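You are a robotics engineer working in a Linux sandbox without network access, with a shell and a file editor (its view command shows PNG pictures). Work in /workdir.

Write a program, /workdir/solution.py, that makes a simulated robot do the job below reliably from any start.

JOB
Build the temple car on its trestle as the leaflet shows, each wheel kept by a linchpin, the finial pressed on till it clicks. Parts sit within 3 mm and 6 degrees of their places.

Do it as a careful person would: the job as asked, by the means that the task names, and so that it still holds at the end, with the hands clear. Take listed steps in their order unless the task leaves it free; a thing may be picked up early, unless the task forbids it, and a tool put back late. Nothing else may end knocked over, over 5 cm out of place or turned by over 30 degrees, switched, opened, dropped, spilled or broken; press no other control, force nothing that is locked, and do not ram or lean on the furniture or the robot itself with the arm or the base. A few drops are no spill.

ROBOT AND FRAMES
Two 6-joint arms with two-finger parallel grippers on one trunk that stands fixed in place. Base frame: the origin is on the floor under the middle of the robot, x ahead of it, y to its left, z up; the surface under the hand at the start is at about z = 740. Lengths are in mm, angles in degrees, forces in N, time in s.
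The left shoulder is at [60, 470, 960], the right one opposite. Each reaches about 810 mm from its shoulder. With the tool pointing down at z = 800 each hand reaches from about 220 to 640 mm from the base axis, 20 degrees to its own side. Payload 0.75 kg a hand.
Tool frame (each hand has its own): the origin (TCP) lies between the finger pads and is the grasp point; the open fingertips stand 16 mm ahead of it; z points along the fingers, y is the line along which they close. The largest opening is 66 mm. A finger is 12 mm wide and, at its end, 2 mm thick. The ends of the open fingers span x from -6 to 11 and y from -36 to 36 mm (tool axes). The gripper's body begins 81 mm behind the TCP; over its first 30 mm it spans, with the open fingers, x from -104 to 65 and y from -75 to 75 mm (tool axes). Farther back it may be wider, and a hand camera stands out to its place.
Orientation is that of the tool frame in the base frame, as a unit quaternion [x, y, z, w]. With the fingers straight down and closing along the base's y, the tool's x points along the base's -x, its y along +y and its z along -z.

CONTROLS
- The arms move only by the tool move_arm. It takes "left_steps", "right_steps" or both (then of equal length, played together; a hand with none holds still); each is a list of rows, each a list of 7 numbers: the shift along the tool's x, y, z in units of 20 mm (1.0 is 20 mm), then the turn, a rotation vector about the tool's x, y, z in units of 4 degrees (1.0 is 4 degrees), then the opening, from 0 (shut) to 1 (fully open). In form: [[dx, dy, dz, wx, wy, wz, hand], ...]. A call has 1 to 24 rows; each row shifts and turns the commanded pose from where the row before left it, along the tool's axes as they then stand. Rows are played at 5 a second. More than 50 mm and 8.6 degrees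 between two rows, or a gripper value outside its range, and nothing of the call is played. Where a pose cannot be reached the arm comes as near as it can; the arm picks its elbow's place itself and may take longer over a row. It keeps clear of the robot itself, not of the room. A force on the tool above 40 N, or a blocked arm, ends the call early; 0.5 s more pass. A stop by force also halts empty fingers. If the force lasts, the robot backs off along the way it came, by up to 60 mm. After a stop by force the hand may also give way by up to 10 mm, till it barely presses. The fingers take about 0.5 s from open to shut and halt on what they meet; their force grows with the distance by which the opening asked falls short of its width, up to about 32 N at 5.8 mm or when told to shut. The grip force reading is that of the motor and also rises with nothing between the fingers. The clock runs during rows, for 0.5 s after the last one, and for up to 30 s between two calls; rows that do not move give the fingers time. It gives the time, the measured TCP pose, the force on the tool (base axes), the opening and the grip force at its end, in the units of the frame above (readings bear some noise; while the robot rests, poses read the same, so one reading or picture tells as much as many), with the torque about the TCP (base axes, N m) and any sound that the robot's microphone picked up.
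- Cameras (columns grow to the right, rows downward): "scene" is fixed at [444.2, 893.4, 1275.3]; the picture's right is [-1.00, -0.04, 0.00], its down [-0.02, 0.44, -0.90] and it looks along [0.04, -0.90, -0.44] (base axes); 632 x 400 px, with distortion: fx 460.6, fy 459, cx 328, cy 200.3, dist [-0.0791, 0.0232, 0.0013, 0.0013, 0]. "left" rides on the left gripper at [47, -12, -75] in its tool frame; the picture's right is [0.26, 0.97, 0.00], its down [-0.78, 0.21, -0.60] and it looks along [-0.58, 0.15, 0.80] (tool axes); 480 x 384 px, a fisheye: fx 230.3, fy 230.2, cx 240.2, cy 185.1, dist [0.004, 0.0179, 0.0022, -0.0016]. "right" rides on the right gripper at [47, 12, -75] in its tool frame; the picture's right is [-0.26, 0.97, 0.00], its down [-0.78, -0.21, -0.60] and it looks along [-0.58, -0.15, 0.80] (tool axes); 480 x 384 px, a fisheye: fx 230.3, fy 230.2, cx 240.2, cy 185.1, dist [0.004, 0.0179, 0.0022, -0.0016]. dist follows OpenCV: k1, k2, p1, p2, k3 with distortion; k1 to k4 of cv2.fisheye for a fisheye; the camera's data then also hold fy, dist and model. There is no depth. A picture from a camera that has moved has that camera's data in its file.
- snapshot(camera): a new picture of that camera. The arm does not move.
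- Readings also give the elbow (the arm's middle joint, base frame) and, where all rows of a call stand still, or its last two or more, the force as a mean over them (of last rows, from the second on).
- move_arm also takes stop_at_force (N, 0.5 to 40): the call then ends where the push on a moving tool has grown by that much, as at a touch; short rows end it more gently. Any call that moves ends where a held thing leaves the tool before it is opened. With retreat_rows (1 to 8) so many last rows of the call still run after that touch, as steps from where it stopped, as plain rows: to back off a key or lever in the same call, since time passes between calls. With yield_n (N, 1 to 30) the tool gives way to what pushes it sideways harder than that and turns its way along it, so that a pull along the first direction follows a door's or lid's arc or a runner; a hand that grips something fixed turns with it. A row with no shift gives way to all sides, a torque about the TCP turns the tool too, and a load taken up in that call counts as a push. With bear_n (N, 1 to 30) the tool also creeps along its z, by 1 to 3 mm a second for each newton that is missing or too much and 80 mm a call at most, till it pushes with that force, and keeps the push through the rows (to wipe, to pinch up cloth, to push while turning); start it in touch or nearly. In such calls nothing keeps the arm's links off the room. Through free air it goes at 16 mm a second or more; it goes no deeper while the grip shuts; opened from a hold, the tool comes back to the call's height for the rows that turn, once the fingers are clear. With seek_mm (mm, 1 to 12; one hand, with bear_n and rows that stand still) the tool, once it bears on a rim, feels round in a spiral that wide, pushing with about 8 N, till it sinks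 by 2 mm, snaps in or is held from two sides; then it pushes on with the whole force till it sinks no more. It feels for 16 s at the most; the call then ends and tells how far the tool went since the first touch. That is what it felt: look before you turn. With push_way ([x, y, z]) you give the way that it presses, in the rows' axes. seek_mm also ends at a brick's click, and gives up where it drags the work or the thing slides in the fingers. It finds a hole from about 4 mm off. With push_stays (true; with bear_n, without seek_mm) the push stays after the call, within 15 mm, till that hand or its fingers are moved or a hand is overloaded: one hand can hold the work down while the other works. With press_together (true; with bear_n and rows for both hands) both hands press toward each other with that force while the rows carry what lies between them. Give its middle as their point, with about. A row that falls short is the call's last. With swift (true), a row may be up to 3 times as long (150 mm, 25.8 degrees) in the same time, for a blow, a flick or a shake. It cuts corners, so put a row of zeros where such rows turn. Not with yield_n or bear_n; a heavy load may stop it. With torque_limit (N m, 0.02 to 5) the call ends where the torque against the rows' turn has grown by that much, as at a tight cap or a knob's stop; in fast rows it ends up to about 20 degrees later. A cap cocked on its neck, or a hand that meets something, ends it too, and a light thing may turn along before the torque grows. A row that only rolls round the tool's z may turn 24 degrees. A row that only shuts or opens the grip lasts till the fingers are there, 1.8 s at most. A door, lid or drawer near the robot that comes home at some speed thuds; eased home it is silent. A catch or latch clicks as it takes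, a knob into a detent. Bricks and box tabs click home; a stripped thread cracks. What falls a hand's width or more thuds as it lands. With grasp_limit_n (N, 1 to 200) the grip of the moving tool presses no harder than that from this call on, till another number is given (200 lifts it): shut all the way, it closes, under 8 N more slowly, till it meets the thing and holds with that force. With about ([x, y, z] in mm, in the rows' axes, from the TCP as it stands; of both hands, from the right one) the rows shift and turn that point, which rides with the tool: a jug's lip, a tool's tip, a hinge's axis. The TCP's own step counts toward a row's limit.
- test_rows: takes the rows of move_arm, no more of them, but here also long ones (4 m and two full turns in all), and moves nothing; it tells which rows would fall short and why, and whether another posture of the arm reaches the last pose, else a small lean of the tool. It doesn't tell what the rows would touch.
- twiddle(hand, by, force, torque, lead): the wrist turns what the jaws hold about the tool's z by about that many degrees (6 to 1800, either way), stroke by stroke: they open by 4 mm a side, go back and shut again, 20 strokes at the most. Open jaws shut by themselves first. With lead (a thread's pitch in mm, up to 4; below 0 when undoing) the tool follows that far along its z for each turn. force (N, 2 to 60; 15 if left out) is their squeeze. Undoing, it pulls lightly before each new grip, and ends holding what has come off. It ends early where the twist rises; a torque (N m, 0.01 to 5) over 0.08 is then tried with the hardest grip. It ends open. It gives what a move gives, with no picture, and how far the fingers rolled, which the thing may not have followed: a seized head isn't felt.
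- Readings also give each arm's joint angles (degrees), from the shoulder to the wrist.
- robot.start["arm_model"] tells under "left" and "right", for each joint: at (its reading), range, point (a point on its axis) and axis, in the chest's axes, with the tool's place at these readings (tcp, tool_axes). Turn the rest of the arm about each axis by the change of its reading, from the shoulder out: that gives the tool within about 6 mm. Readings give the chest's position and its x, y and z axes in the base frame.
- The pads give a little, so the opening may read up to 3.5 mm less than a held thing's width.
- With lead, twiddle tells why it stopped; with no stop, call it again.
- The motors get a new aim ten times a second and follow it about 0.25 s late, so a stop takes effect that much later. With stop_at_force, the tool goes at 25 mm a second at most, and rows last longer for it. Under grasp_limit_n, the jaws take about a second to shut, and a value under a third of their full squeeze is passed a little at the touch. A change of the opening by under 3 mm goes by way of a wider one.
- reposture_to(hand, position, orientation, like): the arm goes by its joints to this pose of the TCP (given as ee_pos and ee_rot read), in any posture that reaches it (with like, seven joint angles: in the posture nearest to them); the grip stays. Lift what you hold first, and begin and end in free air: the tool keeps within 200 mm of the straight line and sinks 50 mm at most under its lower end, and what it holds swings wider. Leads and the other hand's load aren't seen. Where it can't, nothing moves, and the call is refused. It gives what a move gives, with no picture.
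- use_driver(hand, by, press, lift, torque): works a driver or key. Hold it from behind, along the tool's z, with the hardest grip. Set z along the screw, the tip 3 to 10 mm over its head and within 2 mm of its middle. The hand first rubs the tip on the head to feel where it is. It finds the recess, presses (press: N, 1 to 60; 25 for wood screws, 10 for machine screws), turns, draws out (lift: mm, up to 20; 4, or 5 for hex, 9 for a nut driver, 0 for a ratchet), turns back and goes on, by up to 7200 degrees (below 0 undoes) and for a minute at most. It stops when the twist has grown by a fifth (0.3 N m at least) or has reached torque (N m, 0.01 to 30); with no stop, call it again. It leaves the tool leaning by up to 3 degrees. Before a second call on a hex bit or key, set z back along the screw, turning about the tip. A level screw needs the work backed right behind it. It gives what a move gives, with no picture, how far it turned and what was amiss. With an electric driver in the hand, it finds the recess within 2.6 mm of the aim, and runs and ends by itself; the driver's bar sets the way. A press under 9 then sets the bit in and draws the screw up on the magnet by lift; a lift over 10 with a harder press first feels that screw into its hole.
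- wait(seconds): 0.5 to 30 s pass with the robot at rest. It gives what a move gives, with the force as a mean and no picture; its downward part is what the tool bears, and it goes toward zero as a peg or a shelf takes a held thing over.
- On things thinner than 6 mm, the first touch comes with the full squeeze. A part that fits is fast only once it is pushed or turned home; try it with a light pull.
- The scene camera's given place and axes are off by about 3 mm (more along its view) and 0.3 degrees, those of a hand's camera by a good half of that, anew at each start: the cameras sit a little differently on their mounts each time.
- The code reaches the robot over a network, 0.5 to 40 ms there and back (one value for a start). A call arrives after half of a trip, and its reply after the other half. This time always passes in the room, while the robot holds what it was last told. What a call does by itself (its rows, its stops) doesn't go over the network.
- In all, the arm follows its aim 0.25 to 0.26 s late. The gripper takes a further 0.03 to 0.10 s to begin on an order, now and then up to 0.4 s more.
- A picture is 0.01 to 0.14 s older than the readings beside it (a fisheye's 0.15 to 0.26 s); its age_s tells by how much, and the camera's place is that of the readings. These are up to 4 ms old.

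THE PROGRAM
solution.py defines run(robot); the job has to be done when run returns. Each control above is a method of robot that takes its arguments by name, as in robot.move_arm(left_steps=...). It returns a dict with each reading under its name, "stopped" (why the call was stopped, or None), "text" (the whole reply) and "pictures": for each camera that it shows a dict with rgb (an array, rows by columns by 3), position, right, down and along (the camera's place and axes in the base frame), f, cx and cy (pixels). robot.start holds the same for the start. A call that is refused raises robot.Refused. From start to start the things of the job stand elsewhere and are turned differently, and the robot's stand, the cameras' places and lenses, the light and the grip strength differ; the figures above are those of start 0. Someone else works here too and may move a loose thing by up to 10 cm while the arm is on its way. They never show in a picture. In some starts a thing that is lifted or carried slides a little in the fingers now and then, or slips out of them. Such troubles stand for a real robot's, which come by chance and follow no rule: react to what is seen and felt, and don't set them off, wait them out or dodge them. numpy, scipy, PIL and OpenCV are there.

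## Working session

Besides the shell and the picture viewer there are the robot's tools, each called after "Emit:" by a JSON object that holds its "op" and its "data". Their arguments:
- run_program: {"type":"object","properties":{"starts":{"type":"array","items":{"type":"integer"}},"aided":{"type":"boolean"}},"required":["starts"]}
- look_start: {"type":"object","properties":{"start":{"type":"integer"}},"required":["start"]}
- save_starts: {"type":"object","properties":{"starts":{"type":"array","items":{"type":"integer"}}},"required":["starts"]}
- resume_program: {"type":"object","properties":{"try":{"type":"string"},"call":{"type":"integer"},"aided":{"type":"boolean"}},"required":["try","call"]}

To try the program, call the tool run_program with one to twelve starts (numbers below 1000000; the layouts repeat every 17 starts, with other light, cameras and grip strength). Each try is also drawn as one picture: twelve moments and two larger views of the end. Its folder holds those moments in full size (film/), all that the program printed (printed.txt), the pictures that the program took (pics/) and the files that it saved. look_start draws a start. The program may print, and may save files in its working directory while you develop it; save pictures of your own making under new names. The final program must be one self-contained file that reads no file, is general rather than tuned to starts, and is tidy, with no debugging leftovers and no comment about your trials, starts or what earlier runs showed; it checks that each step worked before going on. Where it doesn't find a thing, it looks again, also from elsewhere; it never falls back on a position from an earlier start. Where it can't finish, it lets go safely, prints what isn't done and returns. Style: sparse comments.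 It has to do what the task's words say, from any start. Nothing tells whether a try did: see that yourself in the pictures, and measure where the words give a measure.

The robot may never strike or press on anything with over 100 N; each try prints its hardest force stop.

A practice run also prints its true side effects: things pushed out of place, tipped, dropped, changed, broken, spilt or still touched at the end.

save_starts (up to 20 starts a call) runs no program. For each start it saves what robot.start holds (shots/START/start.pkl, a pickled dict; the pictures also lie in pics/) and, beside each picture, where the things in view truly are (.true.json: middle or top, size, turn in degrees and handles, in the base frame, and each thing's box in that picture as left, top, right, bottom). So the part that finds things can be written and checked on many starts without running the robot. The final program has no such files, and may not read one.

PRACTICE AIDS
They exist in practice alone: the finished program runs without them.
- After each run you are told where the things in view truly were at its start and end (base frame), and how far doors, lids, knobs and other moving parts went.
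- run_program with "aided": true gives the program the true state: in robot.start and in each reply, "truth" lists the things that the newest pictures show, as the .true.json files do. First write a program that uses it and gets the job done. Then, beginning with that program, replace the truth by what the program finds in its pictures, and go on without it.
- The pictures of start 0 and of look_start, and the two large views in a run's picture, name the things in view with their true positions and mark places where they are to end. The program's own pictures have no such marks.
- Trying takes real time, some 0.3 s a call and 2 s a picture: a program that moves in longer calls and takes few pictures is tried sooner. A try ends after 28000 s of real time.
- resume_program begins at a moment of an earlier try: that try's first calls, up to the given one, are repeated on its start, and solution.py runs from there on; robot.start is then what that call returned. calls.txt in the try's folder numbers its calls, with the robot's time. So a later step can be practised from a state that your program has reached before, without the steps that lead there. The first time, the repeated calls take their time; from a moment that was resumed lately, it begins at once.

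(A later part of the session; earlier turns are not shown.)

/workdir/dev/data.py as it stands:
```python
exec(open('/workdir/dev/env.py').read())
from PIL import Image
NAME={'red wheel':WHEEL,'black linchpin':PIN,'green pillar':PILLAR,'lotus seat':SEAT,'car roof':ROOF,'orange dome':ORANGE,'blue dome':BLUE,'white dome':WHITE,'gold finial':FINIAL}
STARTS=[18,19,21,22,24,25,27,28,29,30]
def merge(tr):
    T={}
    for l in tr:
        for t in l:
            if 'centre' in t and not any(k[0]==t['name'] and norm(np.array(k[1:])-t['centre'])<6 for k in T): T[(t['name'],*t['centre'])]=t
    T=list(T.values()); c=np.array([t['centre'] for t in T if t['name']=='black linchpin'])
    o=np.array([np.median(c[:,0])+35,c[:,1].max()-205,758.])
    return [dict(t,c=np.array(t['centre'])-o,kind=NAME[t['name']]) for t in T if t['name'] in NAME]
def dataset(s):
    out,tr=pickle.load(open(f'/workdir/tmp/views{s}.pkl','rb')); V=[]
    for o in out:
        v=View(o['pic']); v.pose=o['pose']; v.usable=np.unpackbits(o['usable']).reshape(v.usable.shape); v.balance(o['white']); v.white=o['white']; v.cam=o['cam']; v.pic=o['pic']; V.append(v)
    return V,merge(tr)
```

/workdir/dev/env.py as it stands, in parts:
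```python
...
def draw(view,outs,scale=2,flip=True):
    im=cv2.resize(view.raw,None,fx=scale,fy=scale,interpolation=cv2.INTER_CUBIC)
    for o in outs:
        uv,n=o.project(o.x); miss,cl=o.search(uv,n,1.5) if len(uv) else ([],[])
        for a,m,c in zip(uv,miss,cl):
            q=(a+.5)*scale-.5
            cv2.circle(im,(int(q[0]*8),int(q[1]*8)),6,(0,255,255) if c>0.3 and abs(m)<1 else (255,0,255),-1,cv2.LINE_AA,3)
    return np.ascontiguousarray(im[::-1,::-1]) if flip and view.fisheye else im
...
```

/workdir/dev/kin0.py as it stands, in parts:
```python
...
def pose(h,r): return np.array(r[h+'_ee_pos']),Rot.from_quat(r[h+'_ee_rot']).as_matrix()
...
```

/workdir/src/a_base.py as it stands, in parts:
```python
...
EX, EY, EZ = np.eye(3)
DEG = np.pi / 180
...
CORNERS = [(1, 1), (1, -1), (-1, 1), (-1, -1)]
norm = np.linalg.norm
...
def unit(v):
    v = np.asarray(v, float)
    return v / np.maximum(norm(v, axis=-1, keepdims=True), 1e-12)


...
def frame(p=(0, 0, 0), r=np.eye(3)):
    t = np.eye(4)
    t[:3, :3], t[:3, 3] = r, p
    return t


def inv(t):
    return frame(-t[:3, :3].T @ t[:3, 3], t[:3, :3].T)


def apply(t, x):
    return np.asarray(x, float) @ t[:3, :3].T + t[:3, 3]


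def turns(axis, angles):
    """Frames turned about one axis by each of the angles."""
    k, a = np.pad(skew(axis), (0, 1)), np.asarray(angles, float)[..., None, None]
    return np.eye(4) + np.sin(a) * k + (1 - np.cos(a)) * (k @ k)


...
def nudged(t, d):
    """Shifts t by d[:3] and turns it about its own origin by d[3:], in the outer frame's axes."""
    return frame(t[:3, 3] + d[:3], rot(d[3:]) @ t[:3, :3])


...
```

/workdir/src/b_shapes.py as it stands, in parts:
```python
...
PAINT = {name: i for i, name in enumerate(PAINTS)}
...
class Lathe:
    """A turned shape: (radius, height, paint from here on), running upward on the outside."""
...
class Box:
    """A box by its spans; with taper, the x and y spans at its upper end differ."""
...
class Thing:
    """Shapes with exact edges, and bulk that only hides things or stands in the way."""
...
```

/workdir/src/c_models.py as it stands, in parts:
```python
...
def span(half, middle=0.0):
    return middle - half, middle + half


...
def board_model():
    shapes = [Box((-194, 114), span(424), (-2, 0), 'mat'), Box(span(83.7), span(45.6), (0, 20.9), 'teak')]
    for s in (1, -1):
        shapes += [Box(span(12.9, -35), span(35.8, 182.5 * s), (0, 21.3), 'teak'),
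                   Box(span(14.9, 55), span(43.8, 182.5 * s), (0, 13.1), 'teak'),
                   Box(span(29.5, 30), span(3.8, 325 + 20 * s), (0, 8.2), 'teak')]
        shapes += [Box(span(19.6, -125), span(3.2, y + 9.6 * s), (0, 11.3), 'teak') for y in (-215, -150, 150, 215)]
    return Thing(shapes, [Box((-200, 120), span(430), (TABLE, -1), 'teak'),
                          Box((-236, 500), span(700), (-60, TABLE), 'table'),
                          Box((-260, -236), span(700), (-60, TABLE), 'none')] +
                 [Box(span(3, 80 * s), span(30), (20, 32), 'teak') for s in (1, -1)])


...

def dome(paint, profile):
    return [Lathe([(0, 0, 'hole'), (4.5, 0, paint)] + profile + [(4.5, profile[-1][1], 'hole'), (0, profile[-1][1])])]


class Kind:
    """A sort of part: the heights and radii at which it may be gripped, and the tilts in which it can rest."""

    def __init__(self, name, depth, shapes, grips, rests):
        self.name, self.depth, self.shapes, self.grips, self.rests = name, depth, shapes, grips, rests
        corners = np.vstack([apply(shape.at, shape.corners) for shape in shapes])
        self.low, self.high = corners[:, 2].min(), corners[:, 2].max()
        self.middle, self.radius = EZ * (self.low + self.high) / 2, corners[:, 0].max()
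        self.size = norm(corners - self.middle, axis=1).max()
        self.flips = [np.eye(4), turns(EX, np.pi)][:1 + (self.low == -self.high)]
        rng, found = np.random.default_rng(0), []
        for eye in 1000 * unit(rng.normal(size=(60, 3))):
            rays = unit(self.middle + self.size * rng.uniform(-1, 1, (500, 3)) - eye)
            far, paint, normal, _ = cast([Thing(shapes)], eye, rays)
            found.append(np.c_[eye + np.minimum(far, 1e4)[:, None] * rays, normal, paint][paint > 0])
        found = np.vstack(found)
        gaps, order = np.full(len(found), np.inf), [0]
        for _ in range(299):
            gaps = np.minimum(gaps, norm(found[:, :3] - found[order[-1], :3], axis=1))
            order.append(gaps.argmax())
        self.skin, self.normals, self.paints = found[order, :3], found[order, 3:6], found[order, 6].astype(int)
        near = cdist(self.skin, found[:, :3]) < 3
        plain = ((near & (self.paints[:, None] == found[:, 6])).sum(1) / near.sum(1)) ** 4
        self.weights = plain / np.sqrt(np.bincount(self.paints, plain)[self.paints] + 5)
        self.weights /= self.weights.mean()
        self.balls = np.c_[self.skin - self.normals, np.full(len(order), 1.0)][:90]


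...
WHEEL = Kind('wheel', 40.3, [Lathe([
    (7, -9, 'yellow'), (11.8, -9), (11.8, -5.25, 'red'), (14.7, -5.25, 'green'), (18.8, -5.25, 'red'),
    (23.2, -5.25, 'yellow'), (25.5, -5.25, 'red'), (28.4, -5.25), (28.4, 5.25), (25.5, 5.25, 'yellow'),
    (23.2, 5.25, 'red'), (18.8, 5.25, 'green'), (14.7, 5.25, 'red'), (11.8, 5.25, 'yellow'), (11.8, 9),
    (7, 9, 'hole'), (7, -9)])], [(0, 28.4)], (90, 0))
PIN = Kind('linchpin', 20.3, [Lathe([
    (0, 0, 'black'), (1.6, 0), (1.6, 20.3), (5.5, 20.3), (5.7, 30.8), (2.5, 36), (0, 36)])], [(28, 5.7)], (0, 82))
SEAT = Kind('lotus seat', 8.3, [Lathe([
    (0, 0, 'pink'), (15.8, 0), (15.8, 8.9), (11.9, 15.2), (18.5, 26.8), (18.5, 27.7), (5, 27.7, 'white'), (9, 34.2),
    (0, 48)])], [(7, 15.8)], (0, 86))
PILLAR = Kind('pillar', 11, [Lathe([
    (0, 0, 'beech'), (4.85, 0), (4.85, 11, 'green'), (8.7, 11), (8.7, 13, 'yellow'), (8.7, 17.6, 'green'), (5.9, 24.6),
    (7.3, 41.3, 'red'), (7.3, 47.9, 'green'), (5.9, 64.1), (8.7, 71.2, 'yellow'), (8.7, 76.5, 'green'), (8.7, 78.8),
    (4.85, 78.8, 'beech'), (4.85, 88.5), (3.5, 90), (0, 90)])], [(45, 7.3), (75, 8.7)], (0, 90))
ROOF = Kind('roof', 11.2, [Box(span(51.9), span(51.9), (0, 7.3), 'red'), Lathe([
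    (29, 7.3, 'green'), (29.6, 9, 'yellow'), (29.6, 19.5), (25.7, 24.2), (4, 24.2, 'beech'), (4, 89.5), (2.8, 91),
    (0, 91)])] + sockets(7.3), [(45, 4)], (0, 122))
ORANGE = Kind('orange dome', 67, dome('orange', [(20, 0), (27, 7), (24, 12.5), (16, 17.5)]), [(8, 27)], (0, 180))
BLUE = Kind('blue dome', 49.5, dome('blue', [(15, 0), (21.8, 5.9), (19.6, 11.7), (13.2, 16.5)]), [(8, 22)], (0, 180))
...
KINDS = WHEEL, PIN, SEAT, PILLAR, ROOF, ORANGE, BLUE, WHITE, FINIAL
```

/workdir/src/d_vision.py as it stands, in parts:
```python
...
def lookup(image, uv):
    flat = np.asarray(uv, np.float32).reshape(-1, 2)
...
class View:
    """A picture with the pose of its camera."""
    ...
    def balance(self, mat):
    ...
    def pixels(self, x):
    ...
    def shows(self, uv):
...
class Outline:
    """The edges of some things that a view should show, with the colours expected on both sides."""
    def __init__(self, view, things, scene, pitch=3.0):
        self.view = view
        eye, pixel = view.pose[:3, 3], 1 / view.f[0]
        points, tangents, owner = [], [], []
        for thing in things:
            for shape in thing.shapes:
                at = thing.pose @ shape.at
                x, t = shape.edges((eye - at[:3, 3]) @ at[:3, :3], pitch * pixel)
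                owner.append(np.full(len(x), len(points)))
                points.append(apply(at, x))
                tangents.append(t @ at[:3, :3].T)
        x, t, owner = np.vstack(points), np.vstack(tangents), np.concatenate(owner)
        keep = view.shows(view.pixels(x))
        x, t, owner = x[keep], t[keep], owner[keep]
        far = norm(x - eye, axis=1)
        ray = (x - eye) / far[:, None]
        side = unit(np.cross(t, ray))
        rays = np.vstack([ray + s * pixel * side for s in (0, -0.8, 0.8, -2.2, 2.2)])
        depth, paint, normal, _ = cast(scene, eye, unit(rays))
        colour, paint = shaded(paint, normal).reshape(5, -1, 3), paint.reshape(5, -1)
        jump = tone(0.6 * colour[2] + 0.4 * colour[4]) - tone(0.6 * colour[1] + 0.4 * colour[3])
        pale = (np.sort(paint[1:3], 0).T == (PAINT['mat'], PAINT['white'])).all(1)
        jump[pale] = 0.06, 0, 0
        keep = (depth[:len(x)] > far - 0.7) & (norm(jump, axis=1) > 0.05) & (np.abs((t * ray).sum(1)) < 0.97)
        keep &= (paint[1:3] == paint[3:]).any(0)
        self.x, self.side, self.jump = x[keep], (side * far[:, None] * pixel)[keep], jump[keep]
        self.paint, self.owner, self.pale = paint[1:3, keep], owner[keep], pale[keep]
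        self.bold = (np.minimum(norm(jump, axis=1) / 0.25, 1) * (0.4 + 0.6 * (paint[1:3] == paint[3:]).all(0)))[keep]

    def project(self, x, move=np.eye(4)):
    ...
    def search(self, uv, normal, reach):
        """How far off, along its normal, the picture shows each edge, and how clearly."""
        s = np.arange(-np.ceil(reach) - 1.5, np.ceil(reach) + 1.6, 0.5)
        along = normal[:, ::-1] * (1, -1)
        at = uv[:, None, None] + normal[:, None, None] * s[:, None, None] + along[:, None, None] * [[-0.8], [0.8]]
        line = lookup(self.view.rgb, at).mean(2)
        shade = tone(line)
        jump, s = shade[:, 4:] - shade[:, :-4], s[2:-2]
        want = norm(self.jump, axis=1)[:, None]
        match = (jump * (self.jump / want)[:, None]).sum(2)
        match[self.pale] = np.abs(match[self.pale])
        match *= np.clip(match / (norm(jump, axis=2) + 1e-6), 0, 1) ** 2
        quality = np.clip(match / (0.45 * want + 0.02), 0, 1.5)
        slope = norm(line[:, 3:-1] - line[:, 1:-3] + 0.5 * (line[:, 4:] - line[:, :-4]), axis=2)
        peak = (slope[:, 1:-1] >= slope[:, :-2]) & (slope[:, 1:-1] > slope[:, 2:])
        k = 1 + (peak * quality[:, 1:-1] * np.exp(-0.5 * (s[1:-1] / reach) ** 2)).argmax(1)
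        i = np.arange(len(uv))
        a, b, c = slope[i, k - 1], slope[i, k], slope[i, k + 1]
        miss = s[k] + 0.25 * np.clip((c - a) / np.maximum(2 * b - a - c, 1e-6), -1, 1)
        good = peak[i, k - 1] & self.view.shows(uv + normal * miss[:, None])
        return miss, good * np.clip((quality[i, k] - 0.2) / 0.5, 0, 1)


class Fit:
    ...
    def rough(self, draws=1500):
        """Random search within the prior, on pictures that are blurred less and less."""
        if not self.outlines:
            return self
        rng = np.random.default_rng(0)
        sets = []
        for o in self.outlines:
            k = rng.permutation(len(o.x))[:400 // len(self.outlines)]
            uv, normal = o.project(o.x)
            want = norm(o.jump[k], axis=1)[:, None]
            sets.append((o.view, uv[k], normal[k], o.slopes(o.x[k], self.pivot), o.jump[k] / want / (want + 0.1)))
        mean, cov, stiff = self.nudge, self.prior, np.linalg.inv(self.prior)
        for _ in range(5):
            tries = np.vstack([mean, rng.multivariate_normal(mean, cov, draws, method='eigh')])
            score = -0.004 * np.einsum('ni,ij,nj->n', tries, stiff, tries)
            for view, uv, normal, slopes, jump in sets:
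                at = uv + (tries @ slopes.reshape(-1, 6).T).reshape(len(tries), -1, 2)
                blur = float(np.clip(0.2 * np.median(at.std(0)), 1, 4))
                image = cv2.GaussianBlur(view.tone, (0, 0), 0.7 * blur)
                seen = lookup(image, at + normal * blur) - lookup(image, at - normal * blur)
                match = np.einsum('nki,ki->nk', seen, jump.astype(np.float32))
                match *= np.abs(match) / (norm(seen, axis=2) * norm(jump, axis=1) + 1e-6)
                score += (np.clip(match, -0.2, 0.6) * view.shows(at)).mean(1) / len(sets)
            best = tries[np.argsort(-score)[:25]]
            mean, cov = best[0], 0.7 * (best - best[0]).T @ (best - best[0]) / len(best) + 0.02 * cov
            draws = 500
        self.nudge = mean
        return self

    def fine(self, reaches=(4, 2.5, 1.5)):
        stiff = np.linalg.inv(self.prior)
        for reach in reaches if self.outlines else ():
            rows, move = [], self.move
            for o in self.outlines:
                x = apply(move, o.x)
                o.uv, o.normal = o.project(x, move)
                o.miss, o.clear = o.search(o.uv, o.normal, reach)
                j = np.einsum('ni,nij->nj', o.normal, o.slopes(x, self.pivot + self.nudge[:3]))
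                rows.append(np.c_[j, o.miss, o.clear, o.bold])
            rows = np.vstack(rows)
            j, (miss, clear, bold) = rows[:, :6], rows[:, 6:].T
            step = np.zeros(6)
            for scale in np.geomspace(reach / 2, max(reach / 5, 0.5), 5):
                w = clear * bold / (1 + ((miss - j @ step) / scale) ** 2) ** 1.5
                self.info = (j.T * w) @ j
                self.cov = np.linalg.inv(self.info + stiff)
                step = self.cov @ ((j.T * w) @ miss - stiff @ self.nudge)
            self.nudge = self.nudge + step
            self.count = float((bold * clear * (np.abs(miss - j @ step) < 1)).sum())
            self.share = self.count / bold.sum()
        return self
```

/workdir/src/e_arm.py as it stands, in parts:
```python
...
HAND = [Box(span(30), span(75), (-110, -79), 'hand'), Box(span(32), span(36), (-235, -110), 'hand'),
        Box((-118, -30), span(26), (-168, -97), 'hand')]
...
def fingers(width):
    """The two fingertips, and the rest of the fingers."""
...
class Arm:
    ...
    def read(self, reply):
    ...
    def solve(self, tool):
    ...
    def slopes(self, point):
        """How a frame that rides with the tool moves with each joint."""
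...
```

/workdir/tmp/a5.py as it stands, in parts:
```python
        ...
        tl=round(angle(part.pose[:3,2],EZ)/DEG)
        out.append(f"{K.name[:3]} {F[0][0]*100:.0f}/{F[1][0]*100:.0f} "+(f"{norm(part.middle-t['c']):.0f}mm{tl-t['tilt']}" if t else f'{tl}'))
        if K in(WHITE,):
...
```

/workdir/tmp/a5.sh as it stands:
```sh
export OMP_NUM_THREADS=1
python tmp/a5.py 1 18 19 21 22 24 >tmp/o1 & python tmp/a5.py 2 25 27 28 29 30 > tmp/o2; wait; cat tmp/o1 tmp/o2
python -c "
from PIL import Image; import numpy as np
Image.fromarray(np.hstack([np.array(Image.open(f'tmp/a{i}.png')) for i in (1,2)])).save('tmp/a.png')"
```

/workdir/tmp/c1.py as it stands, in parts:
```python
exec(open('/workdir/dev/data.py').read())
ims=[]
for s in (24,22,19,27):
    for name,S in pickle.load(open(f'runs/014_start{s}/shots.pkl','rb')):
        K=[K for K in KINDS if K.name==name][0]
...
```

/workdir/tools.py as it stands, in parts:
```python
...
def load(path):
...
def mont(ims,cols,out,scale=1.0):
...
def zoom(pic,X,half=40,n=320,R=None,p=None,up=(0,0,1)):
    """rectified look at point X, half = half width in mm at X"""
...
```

View /workdir/tmp/a.png

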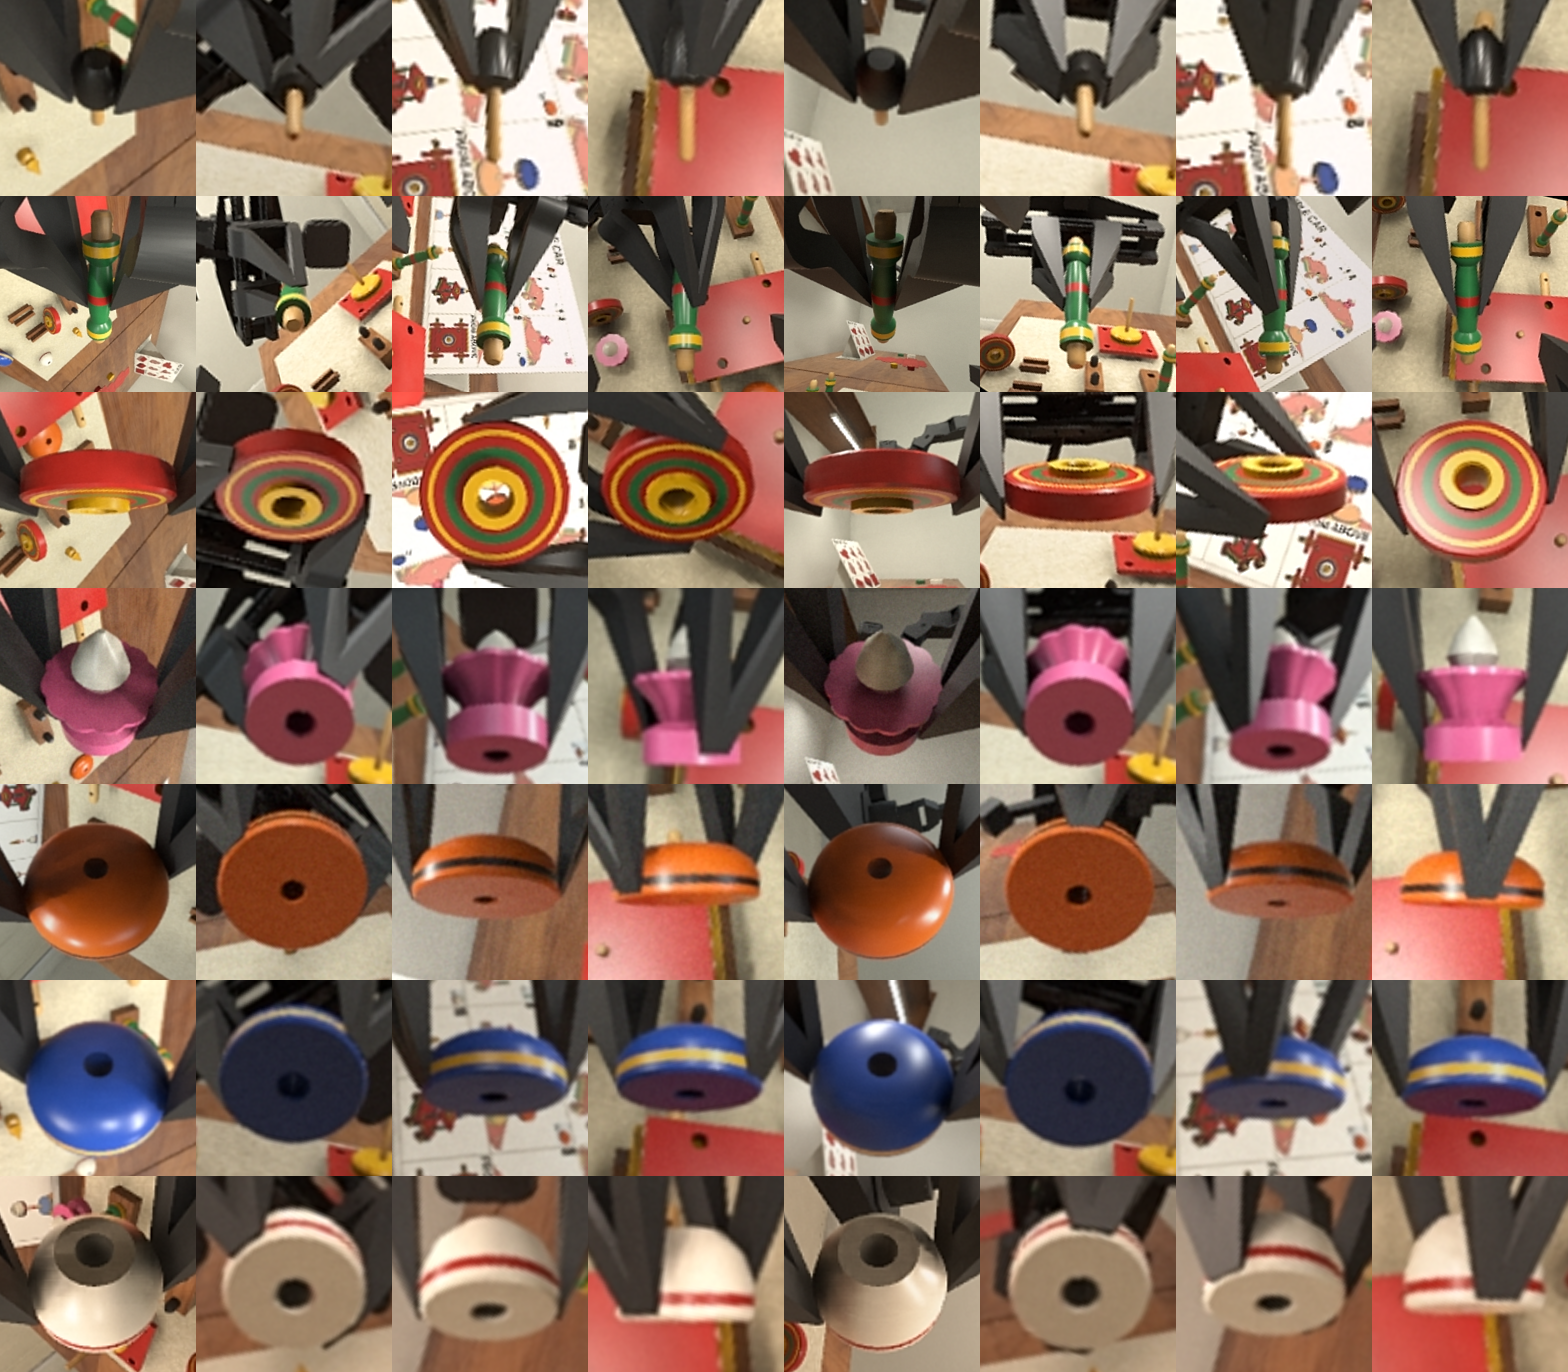

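View /workdir/tmp/b.png

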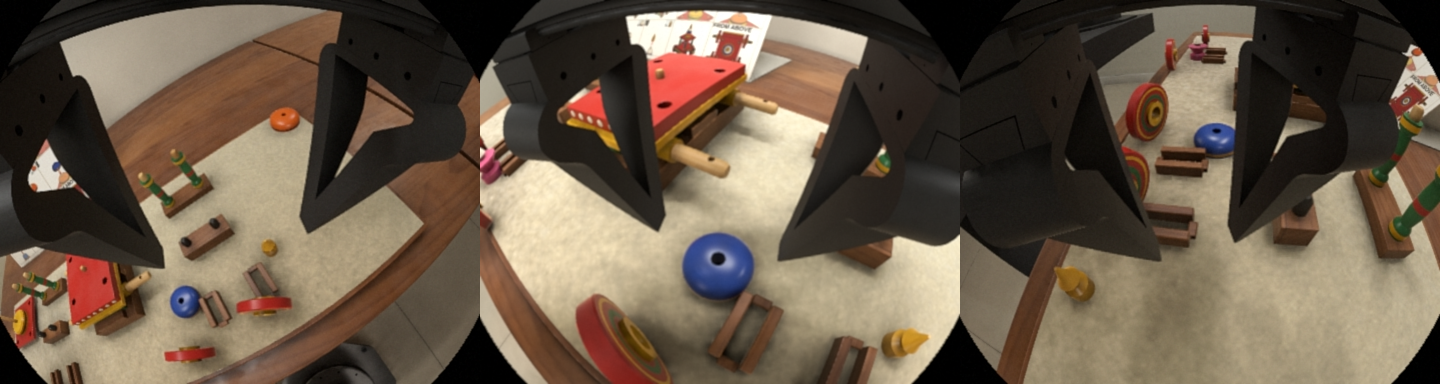

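```bash
cd /workdir && cat > dev/profile.py <<'E'
exec(open('/workdir/dev/data.py').read())
def handthing(tool,width):
    tips,rest=fingers(width); return Thing(tips,rest+HAND,tool)
def held(folder,name):
    S=dict(pickle.load(open(folder+'/shots.pkl','rb')))[name]; G=[]
    for d in S:
        v=View(d['pic']); v.balance(d['white']); M=inv(d['part']); v.pose=M@d['pose']; v.hands=[handthing(M@t,w) for t,w in d['hands']]; v.pic=d['pic']
        v.back=[Thing([],[Lathe([(0,2e3,'mat'),(2e3,0),(0,-2e3)])])]; G.append(v)
    return G
def overlay(v,part,half,n=196,scene=()):
    o=Outline(v,[part],list(scene)+[part]+v.hands,2); pic=dict(v.pic,rgb=draw(v,[o],4,False),f=v.f[0]*4,fy=v.f[1]*4,cx=v.centre[0]*4+1.5,cy=v.centre[1]*4+1.5)
    return zoom(pic,apply(part.pose,part.shapes[0].middle),half,n,v.pose[:3,:3],v.pose[:3,3],part.pose[:3,2])
def fitprofile(prof,groups,sig=1.0,fixz=()):
    P0=np.array([p[:2] for p in prof],float); P=P0.copy(); n=len(P); V=[v for g in groups for v in g]; gi=[i for i,g in enumerate(groups) for v in g]; N=2*n+6*len(groups)+3*len(V)
    sd=np.r_[np.c_[np.where(P0[:,0]>0,sig,1e-4),[1e-4 if z==0 or i in fixz or z==P0[:,1].max() else sig for i,z in enumerate(P0[:,1])]].ravel(),np.tile([3,3,3,.1,.1,1e-3],len(groups)),np.full(3*len(V),.5)]; tot=np.zeros(N)
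    for reach in (5,4,3,2.5,2,2,1.5,1.5):
        L=Lathe([(*p,*q[2:]) for p,q in zip(P,prof)]); part=Thing([L]); A=[];b=[];W=[]
        for k,v in enumerate(V):
            o=Outline(v,[part],[part]+v.hands+v.back,1.5)
            if not len(o.x): continue
            uv,nm=o.project(o.x); miss,cl=o.search(uv,nm,reach); j=np.einsum('ni,nij->nj',nm,o.slopes(o.x,np.zeros(3)))
            r=np.hypot(*o.x[:,:2].T); d=np.c_[r,o.x[:,2]][:,None]-P[:-1]; e=np.diff(P,axis=0); s=np.clip((d*e).sum(2)/(e*e).sum(1),0,1); seg=norm(d-s[...,None]*e,axis=2).argmin(1); i=np.arange(len(r)); s=s[i,seg]
            jr=(j[:,:2]*unit(o.x[:,:2])).sum(1); a=np.zeros((len(r),N))
            for kk,ww in((seg,1-s),(seg+1,s)): a[i,2*kk]+=jr*ww; a[i,2*kk+1]+=j[:,2]*ww
            a[:,2*n+6*gi[k]:][:,:6]=j; a[:,2*n+6*len(groups)+3*k:][:,:3]=j[:,:3]; A.append(a); b.append(miss); W.append(cl*o.bold)
        A,b,W=np.vstack(A),np.concatenate(b),np.concatenate(W); x=np.zeros(N); K=np.diag(sd**-2.)
        for i in np.flatnonzero(np.diff(P0[:,1])==0): e=np.zeros(N); e[2*i+1]=1; e[2*i+3]=-1; K+=1e6*np.outer(e,e)
        for i in np.flatnonzero(np.diff(P0[:,0])==0): e=np.zeros(N); e[2*i]=1; e[2*i+2]=-1; K+=1e6*np.outer(e,e)
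        for sc in np.geomspace(reach/2,.5,5):
            w=W/(1+((b-A@x)/sc)**2)**1.5; x=np.linalg.solve((A.T*w)@A+K,(A.T*w)@b-K@tot)
        tot+=x; P=(P0+tot[:2*n].reshape(n,2)).round(2)
        for i in np.flatnonzero(np.diff(P0[:,1])==0): P[i+1,1]=P[i,1]
        for k,v in enumerate(V):
            M=inv(nudged(np.eye(4),x[2*n+6*gi[k]:][:6]+np.r_[x[2*n+6*len(groups)+3*k:][:3],0,0,0])); v.pose=M@v.pose
            for h in v.hands+v.back: h.pose=M@h.pose
    print([(round(float(p[0]),1),round(float(p[1]),1),*q[2:]) for p,q in zip(P,prof)],'hold',tot[2*n:2*n+6]/np.repeat((1,DEG),3),'views',tot[2*n+6*len(groups):].std().round(2))
    return part
E
cat > tmp/c2.py <<'E'
exec(open('/workdir/dev/profile.py').read())
ims=[]
def D(c,p): return [(0,0,'hole'),(4.5,0,c)]+p+[(4.5,p[-1][1],'hole'),(0,p[-1][1])]
for s,name,prof in((24,'linchpin',[(0,0,'beech'),(1,0),(1.7,1.5),(1.7,20,'black'),(6,20),(6,27),(5.3,31),(3,36),(0,36)]),
 (22,'orange dome',D('orange',[(25.5,0),(27,1.5),(27,3.2,'black'),(26.8,6.8,'orange'),(25,11),(21,15),(14,18)])),
 (19,'blue dome',D('blue',[(20.5,0),(22,1.5),(22,3.2,'yellow'),(21.6,7,'blue'),(19.5,11.5),(16,15),(11,17)])),
 (27,'white dome',D('white',[(15.5,0),(17,1.5),(17,3.2,'red'),(16.8,6,'white'),(15.3,12),(12.5,17.5),(8.5,22)])),
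 (22,'lotus seat',[(0,0,'hole'),(4.5,0,'pink'),(16,0),(16,10),(11.5,10),(12,16),(18,27),(18,28),(6,28,'white'),(8,33),(6.5,39),(0,48)]),
 (24,'pillar',[(0,0,'beech'),(3.5,0),(4.85,1.5),(4.85,11,'green'),(8.7,11),(8.7,13,'yellow'),(8.7,17.6,'green'),(8.7,19),(5.9,24.6),(7.3,41.6,'red'),(7.3,48.4,'green'),(5.9,65.4),(8.7,71),(8.7,72.4,'yellow'),(8.7,77,'green'),(8.7,79),(4.85,79,'beech'),(4.85,88.5),(3.5,90),(0,90)])):
    G=held(f'runs/014_start{s}',name); part=fitprofile(prof,[G]); ims+=[overlay(v,part,part.shapes[0].radius*1.15) for v in G[1:]]
groups=[]
for s in STARTS:
    V,T=dataset(s); p=[p for n,p in pickle.load(open(f'tmp/parts{s}.pkl','rb')) if n=='finial'][0]; p=frame(apply(p,17*EZ)*(1,1,0)); G=sorted([v for v in V if v.shows(v.pixels(p[:3,3]))],key=lambda v:norm(v.pose[:3,3]-p[:3,3]))[:4]
    for v in G: v.pose=inv(p)@v.pose; v.back=[board_model()]; v.back[0].pose=inv(p)
    groups.append(G)
part=fitprofile([(0,0,'gold'),(9,0),(9,11),(5.4,14),(7.8,18),(7,22),(2.75,29),(0,36)],groups); ims+=[overlay(G[2],part,24) for G in groups[:8]]
mont(ims,8,'tmp/a.png')
E
python tmp/c2.py; grep -h -o '"name": "\(gold finial\|white dome\)"[^}]*' shots/*/pics/*.true.json | grep -o '"name": "[a-z ]*"\|"size": [^]]*' | paste - - | sort | uniq -c
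```

```text
[(0.0, 0.0, 'beech'), (1.0, 0.0), (1.9, 2.1), (1.9, 19.8, 'black'), (5.6, 19.8), (5.6, 27.0), (6.1, 30.9), (2.4, 36.0), (0.0, 36.0)] hold [ 0.57 -0.56 -0.52  1.9   0.84  0.  ] views 0.23
[(-0.0, -0.0, 'hole'), (4.2, -0.0, 'orange'), (26.4, -0.0), (26.9, 2.1), (26.9, 3.0, 'black'), (27.0, 5.7, 'orange'), (26.4, 10.4), (21.7, 16.0), (14.8, 18.0), (4.2, 18.0, 'hole'), (0.0, 18.0)] hold [ 0.73  0.75  0.92  1.88  0.95 -0.  ] views 0.44
[(-0.0, -0.0, 'hole'), (4.5, -0.0, 'blue'), (21.4, -0.0), (21.5, 2.6), (21.5, 2.8, 'yellow'), (22.4, 5.7, 'blue'), (19.9, 10.7), (16.1, 15.4), (11.2, 17.0), (5.0, 17.0, 'hole'), (-0.0, 17.0)] hold [-0.47 -0.4   1.33 -0.12  1.42  0.  ] views 0.59
[(0.0, 0.0, 'hole'), (4.2, 0.0, 'white'), (15.9, 0.0), (17.1, 1.1), (17.1, 3.1, 'red'), (17.0, 5.7, 'white'), (16.7, 10.5), (14.0, 16.7), (8.5, 22.0), (4.3, 22.0, 'hole'), (-0.0, 22.0)] hold [-0.14  0.16  0.78  1.09 -0.61 -0.  ] views 0.48
[(-0.0, 0.0, 'hole'), (4.3, 0.0, 'pink'), (15.9, 0.0), (15.9, 10.3), (11.4, 10.3), (11.1, 16.5), (19.2, 26.1), (19.2, 27.7), (5.6, 27.7, 'white'), (9.0, 34.1), (6.3, 41.8), (0.0, 48.0)] hold [-0.53 -0.9  -0.37  0.27 -0.21  0.  ] views 0.59
[(-0.0, -0.0, 'beech'), (3.3, -0.0), (4.9, 2.6), (4.9, 11.0, 'green'), (8.9, 11.0), (8.9, 13.0, 'yellow'), (8.9, 18.1, 'green'), (8.9, 19.5), (6.0, 24.4), (7.7, 42.0, 'red'), (7.7, 48.1, 'green'), (5.9, 65.7), (9.1, 70.5), (9.1, 71.7, 'yellow'), (9.1, 76.8, 'green'), (9.1, 78.8), (4.9, 78.8, 'beech'), (4.9, 87.9), (3.5, 90.0), (0.0, 90.0)] hold [-0.85 -0.25 -0.62  0.26 -0.56 -0.  ] views 0.59
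[(-0.0, 0.0, 'gold'), (8.7, 0.0), (8.7, 11.0), (5.4, 14.0), (8.7, 15.9), (6.5, 21.6), (2.9, 29.0), (-0.0, 36.0)] hold [ 0.31 -0.47 -0.25 -0.94 -1.69  0.  ] views 0.11
```

View /workdir/tmp/a.png

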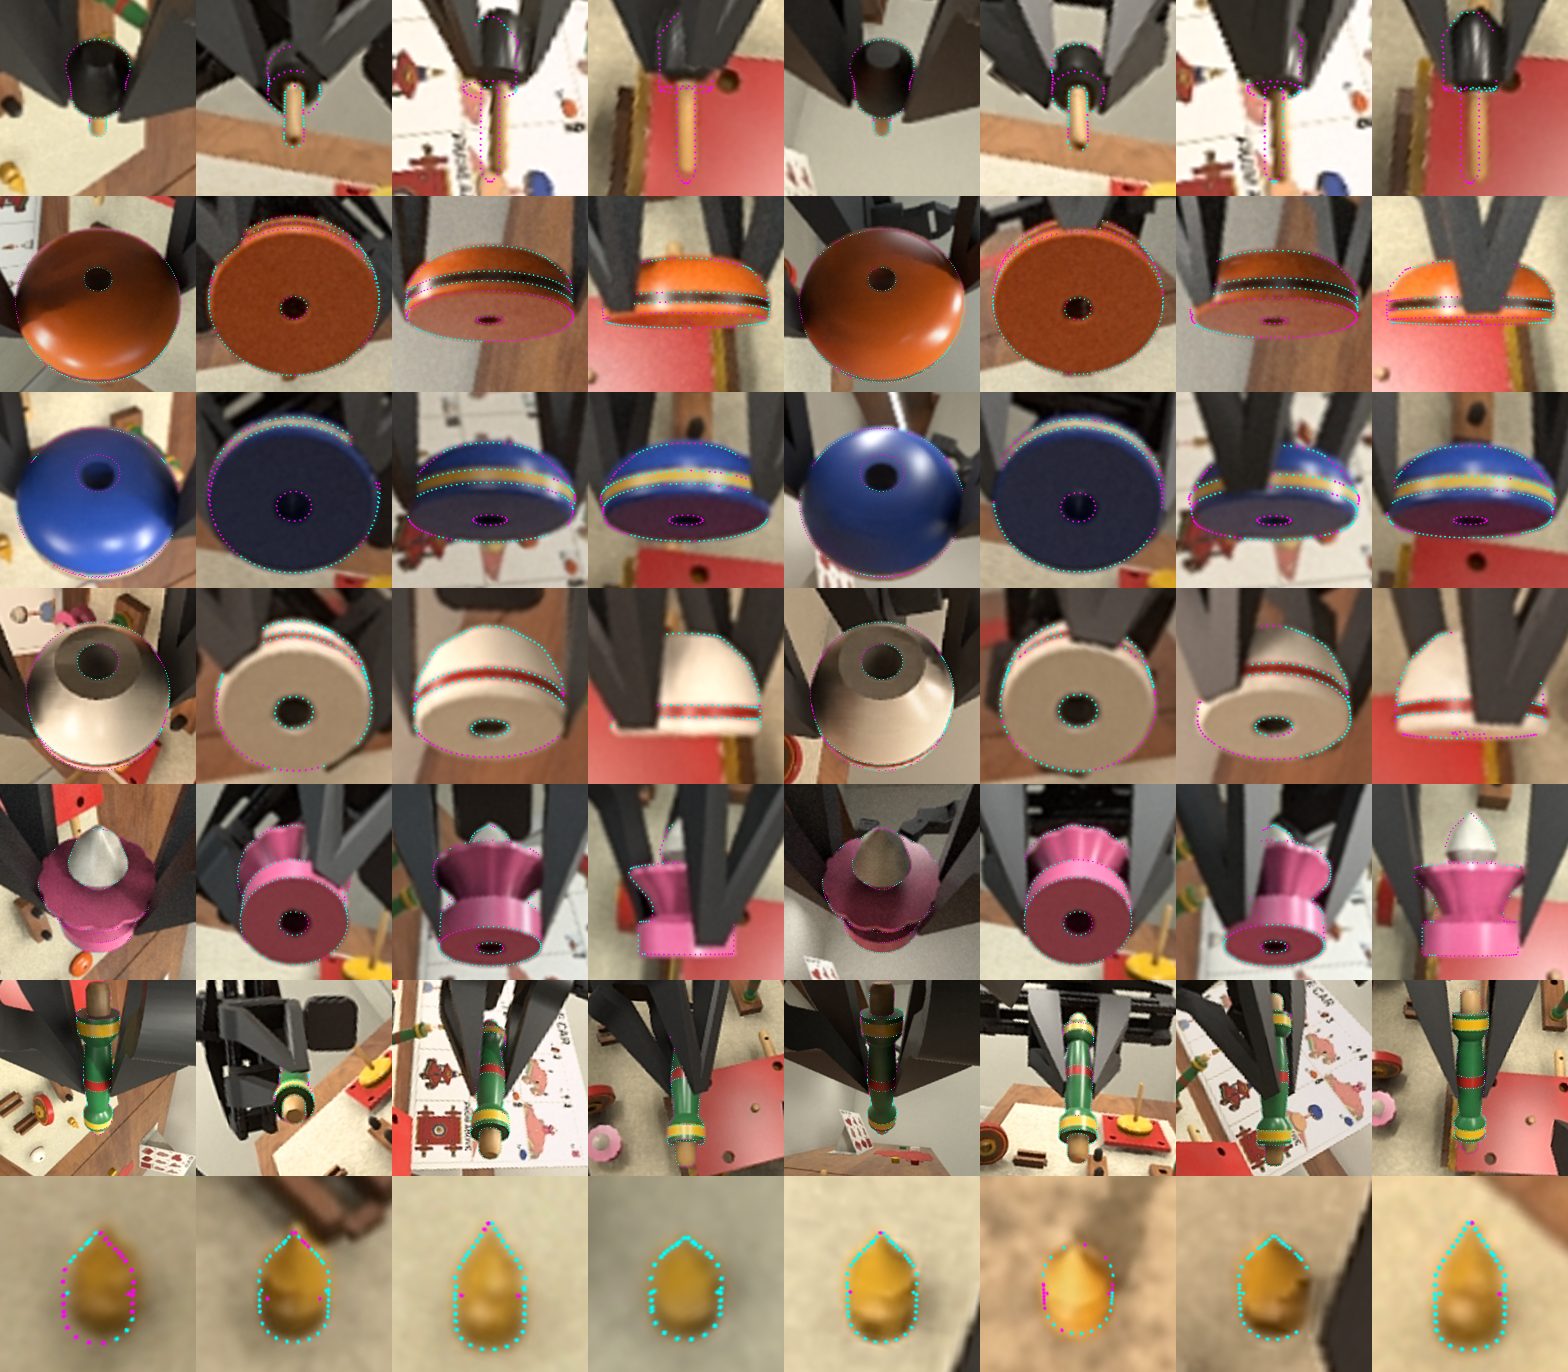

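```bash
cd /workdir && python - <<'E'
s=open('src/c_models.py').read()
a=s.index("PIN = Kind"); b=s.index("ROOF = Kind")
s=s[:a]+'''PIN = Kind('linchpin', 20.3, [Lathe([
    (0, 0, 'beech'), (1, 0.1), (1.75, 1.8), (1.75, 20, 'black'), (5.8, 20), (5.8, 29.5), (4.7, 33), (2.7, 36),
    (0, 36)])], [(26.5, 5.8)], (82, 0))
SEAT = Kind('lotus seat', 8.3, [Lathe([
    (0, 0, 'hole'), (4.3, 0, 'pink'), (15.9, 0), (15.9, 10.2), (11.3, 10.2), (11.5, 16.5), (18.3, 26), (18.3, 27.7),
    (5.6, 27.7, 'white'), (8.9, 34), (6.3, 41.8), (0, 48)])], [(6.5, 15.9), (27, 18)], (0, 86))
PILLAR = Kind('pillar', 11, [Lathe([
    (0, 0, 'beech'), (3.4, 0), (4.9, 2.3), (4.9, 11, 'green'), (8.9, 11), (8.9, 13.1, 'yellow'), (8.9, 18.2, 'green'),
    (8.9, 19.5), (6, 24.4), (7.6, 42, 'red'), (7.6, 48, 'green'), (6, 65.6), (8.9, 70.5), (8.9, 71.8, 'yellow'),
    (8.9, 76.9, 'green'), (8.9, 79), (4.9, 79, 'beech'), (4.9, 87.7), (3.4, 90), (0, 90)])],
    [(45, 7.5), (75, 8.9)], (90, 0))
'''+s[b:]
a=s.index("ORANGE = Kind"); b=s.index("KINDS = ")
s=s[:a]+'''ORANGE = Kind('orange dome', 67, dome('orange', 'black', 27, (26, 10.4), (21.7, 15.8), (14.8, 18)), [(6, 27)], (0, 180))
BLUE = Kind('blue dome', 49, dome('blue', 'beech', 22, (20.2, 10.7), (16.1, 15.2), (11.2, 17)), [(6, 22)], (0, 180))
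WHITE = Kind('white dome', 32, dome('white', 'red', 17, (16.6, 10.5), (14, 16.7), (8.5, 22)), [(7, 17)], (0, 180))
FINIAL = Kind('finial', 10, [Lathe([
    (0, 0, 'gold'), (8.7, 0), (8.7, 10.6), (5.4, 14), (7.9, 17.5), (6.5, 21.6), (2.9, 29), (0, 35.5)])],
    [(7.5, 8.7)], (0, 92))
'''+s[b:]
a=s.index("def dome"); b=s.index("class Kind")
s=s[:a]+'''def dome(paint, band, radius, *curve):
    return [Lathe([(0, 0, 'hole'), (4.3, 0, paint), (radius - 1, 0), (radius, 1.3), (radius, 3, band),
                   (radius, 5.7, paint), *curve, (4.3, curve[-1][1], 'hole'), (0, curve[-1][1])])]


'''+s[b:]
s=s.replace("[Box(span(3, 80 * s), span(30), (20, 32), 'teak') for s in (1, -1)])","[Box(span(3, 80 * s), span(30), (20, 32), 'teak') for s in (1, -1)] +\n                 [Box(span(2.5, 18 * s - 125), span(7, y * t), (0, 6), 'teak') for s, t in CORNERS for y in (150, 215)])")
s=s.replace("self.flips = [np.eye(4), turns(EX, np.pi)][:1 + (self.low == -self.high)]","self.flips = [np.eye(4)] + [frame(2 * self.middle) @ turns(EX, np.pi)] * (rests[0] == 90)")
open('src/c_models.py','w').write(s)
s=open('src/d_vision.py').read()
s=s.replace("        jump[pale] = 0.06, 0, 0\n","        unknown = (paint[1:3] == PAINT['none']).any(0) & (paint[1] != paint[2])\n        jump[pale], jump[unknown] = (0.06, 0, 0), (0.14, 0, 0)\n")
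s=s.replace("self.paint, self.owner, self.pale = paint[1:3, keep], owner[keep], pale[keep]","self.paint, self.owner, self.vague = paint[1:3, keep], owner[keep], (pale | unknown)[keep]")
s=s.replace("match[self.pale] = np.abs(match[self.pale])","match[self.vague] = norm(jump[self.vague], axis=2)")
s=s.replace("k = rng.permutation(len(o.x))[:400 // len(self.outlines)]","k = np.argsort(rng.random(len(o.x)) + o.vague)[:400 // len(self.outlines)]")
open('src/d_vision.py','w').write(s)
s=open('tmp/a5.py').read()
s=s.replace("{tl-t['tilt']}","{tl-t['tilt']-90*(K is WHEEL)}")
open('tmp/a5.py','w').write(s)
E
sh tmp/a5.sh | cut -c1-230
```

```text
18 roo 88/17 0mm0|ora 94/92 1mm4|blu 114/112 1mm3|lot 87/27 1mm-1|whe 62/61 0mm0|whe 61/56 1mm0|whe 56/47 0mm0|whe 43/26 0mm0|fin 110/97 3|whi 90/68 1 12
19 roo 94/29 1mm1|ora 118/116 1mm10|blu 117/112 1mm3|lot 93/30 1mm1|whe 56/53 2mm0|whe 59/53 1mm1|whe 53/22 0mm0|whe 74/19 1mm-2|fin 130/120 0|whi 88/66 1 13
21 roo 76/8 0mm0|ora 95/88 9mm169|blu 120/108 1mm5|lot 81/12 1mm1|whe 57/49 1mm3|whe 64/49 1mm-1|whe 57/49 1mm1|whe 49/3 1mm-3|fin 120/119 0|whi 86/78 2 12
22 roo 98/27 1mm1|ora 125/124 1mm8|blu 87/81 1mm-1|lot 104/30 0mm0|whe 49/47 0mm1|whe 68/47 0mm-1|whe 47/42 0mm0|whe 42/0 1mm-4|fin 128/94 1|whi 99/83 2 14
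24 roo 97/32 1mm0|ora 109/108 1mm10|blu 106/68 1mm-1|lot 86/33 0mm1|whe 61/60 0mm1|whe 60/58 0mm0|whe 50/38 1mm1|whe 38/28 15mm2|fin 127/96 1|whi 75/53 2 14
25 roo 103/13 1mm1|ora 109/105 12mm173|blu 107/104 6mm175|lot 99/36 0mm1|whe 53/44 1mm3|whe 44/27 0mm0|whe NONE|whe 27/0 1mm-2|whe 39/0 1mm-2|fin 92/61 4|whi 104/90 1 14
27 roo 88/31 1mm1|ora 71/53 3mm-4|blu 92/58 1mm-1|lot 97/32 0mm0|whe 67/64 1mm0|whe 64/56 0mm-1|whe 56/54 0mm0|whe 54/23 0mm0|fin 130/115 2|whi 79/49 0mm1 15
28 roo 89/22 0mm0|ora 86/85 2mm-10|blu 105/101 2mm4|lot 79/24 1mm-1|whe 54/42 1mm-3|whe 42/38 7mm1|whe 38/30 1mm1|whe 30/13 3mm5|fin 126/126 2|whi NONE|whi 16/8 24 13
29 roo 87/21 1mm0|ora 132/125 1mm3|blu 96/61 2mm0|lot 103/32 0mm0|whe 90/69 0mm0|whe 69/66 1mm-2|whe 65/57 0mm0|whe 57/0 0mm0|fin 112/86 2|whi 112/77 50 13
30 roo 94/18 1mm1|ora 120/114 1mm6|blu 118/114 1mm1|lot 108/48 0mm0|whe 72/71 1mm-2|whe 71/59 0mm0|whe 59/57 1mm2|whe 57/0 0mm0|fin 128/114 1|whi 51/43 23 16
```

View /workdir/tmp/a.png

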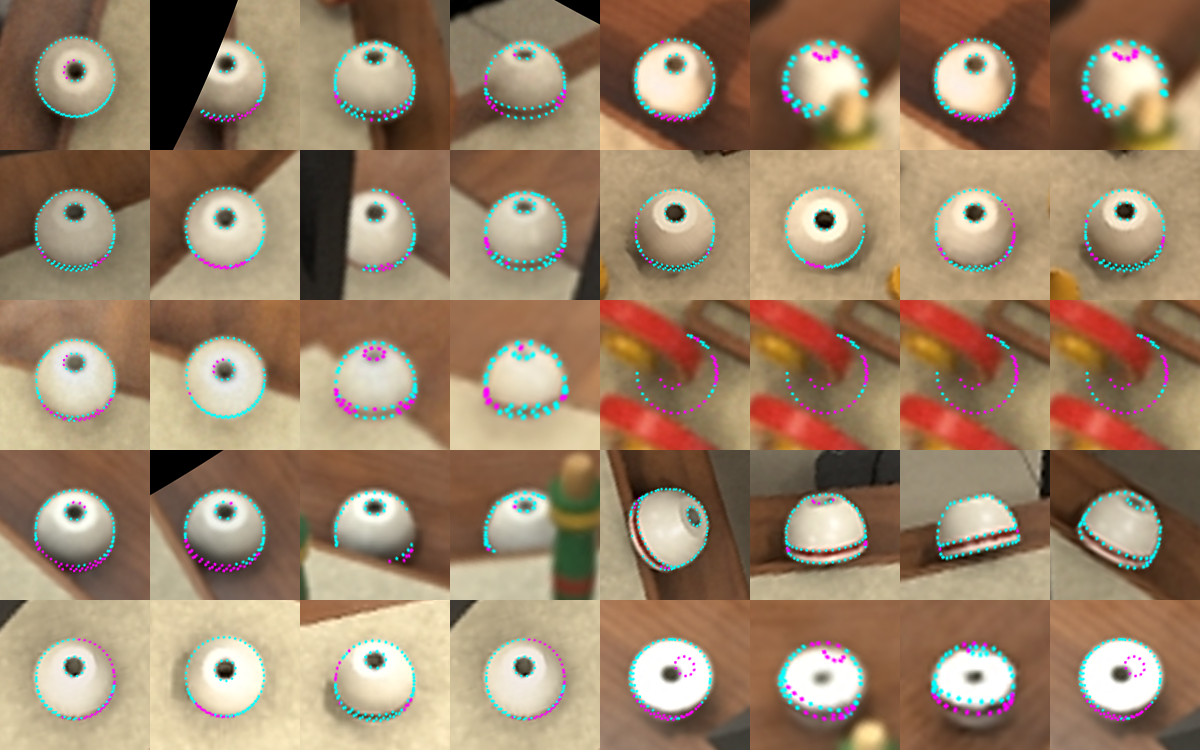

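```bash
cd /workdir && cat > tmp/c3.py <<'E'
exec(open('/workdir/dev/data.py').read())
V,T=dataset(28); g=np.stack(np.meshgrid(np.arange(200,-270,-2.),np.arange(540,-541,-2.),10,indexing='ij'),-1)[:,:,0]; ims=[]
for v in V:
    if v.cam=='right':
        uv=v.pixels(g); ims.append((lookup(v.raw,uv)*v.shows(uv)[...,None])[:,200:])
mont(ims,3,'tmp/a.png',1.3)
for s in STARTS: print(s,[(n[:3],*apply(p,[K for K in KINDS if K.name==n][0].middle)[:2].round().astype(int).tolist()) for n,p in pickle.load(open(f'tmp/parts{s}.pkl','rb'))[-2:]],end=' ')
E
python tmp/c3.py
```

```text
18 [('fin', -22, -312), ('whi', -199, -107)] 19 [('fin', -96, -246), ('whi', -12, -420)] 21 [('fin', -10, -363), ('whi', 67, -422)] 22 [('fin', -47, -359), ('whi', 141, -207)] 24 [('fin', -48, -308), ('whi', -150, -316)] 25 [('fin', 7, -265), ('whi', 147, -286)] 27 [('fin', -65, -301), ('whi', -72, -258)] 28 [('fin', -2, -386), ('whi', -112, -182)] 29 [('fin', 41, -243), ('whi', -214, -292)] 30 [('fin', -61, -248), ('whi', 166, -162)] 
```

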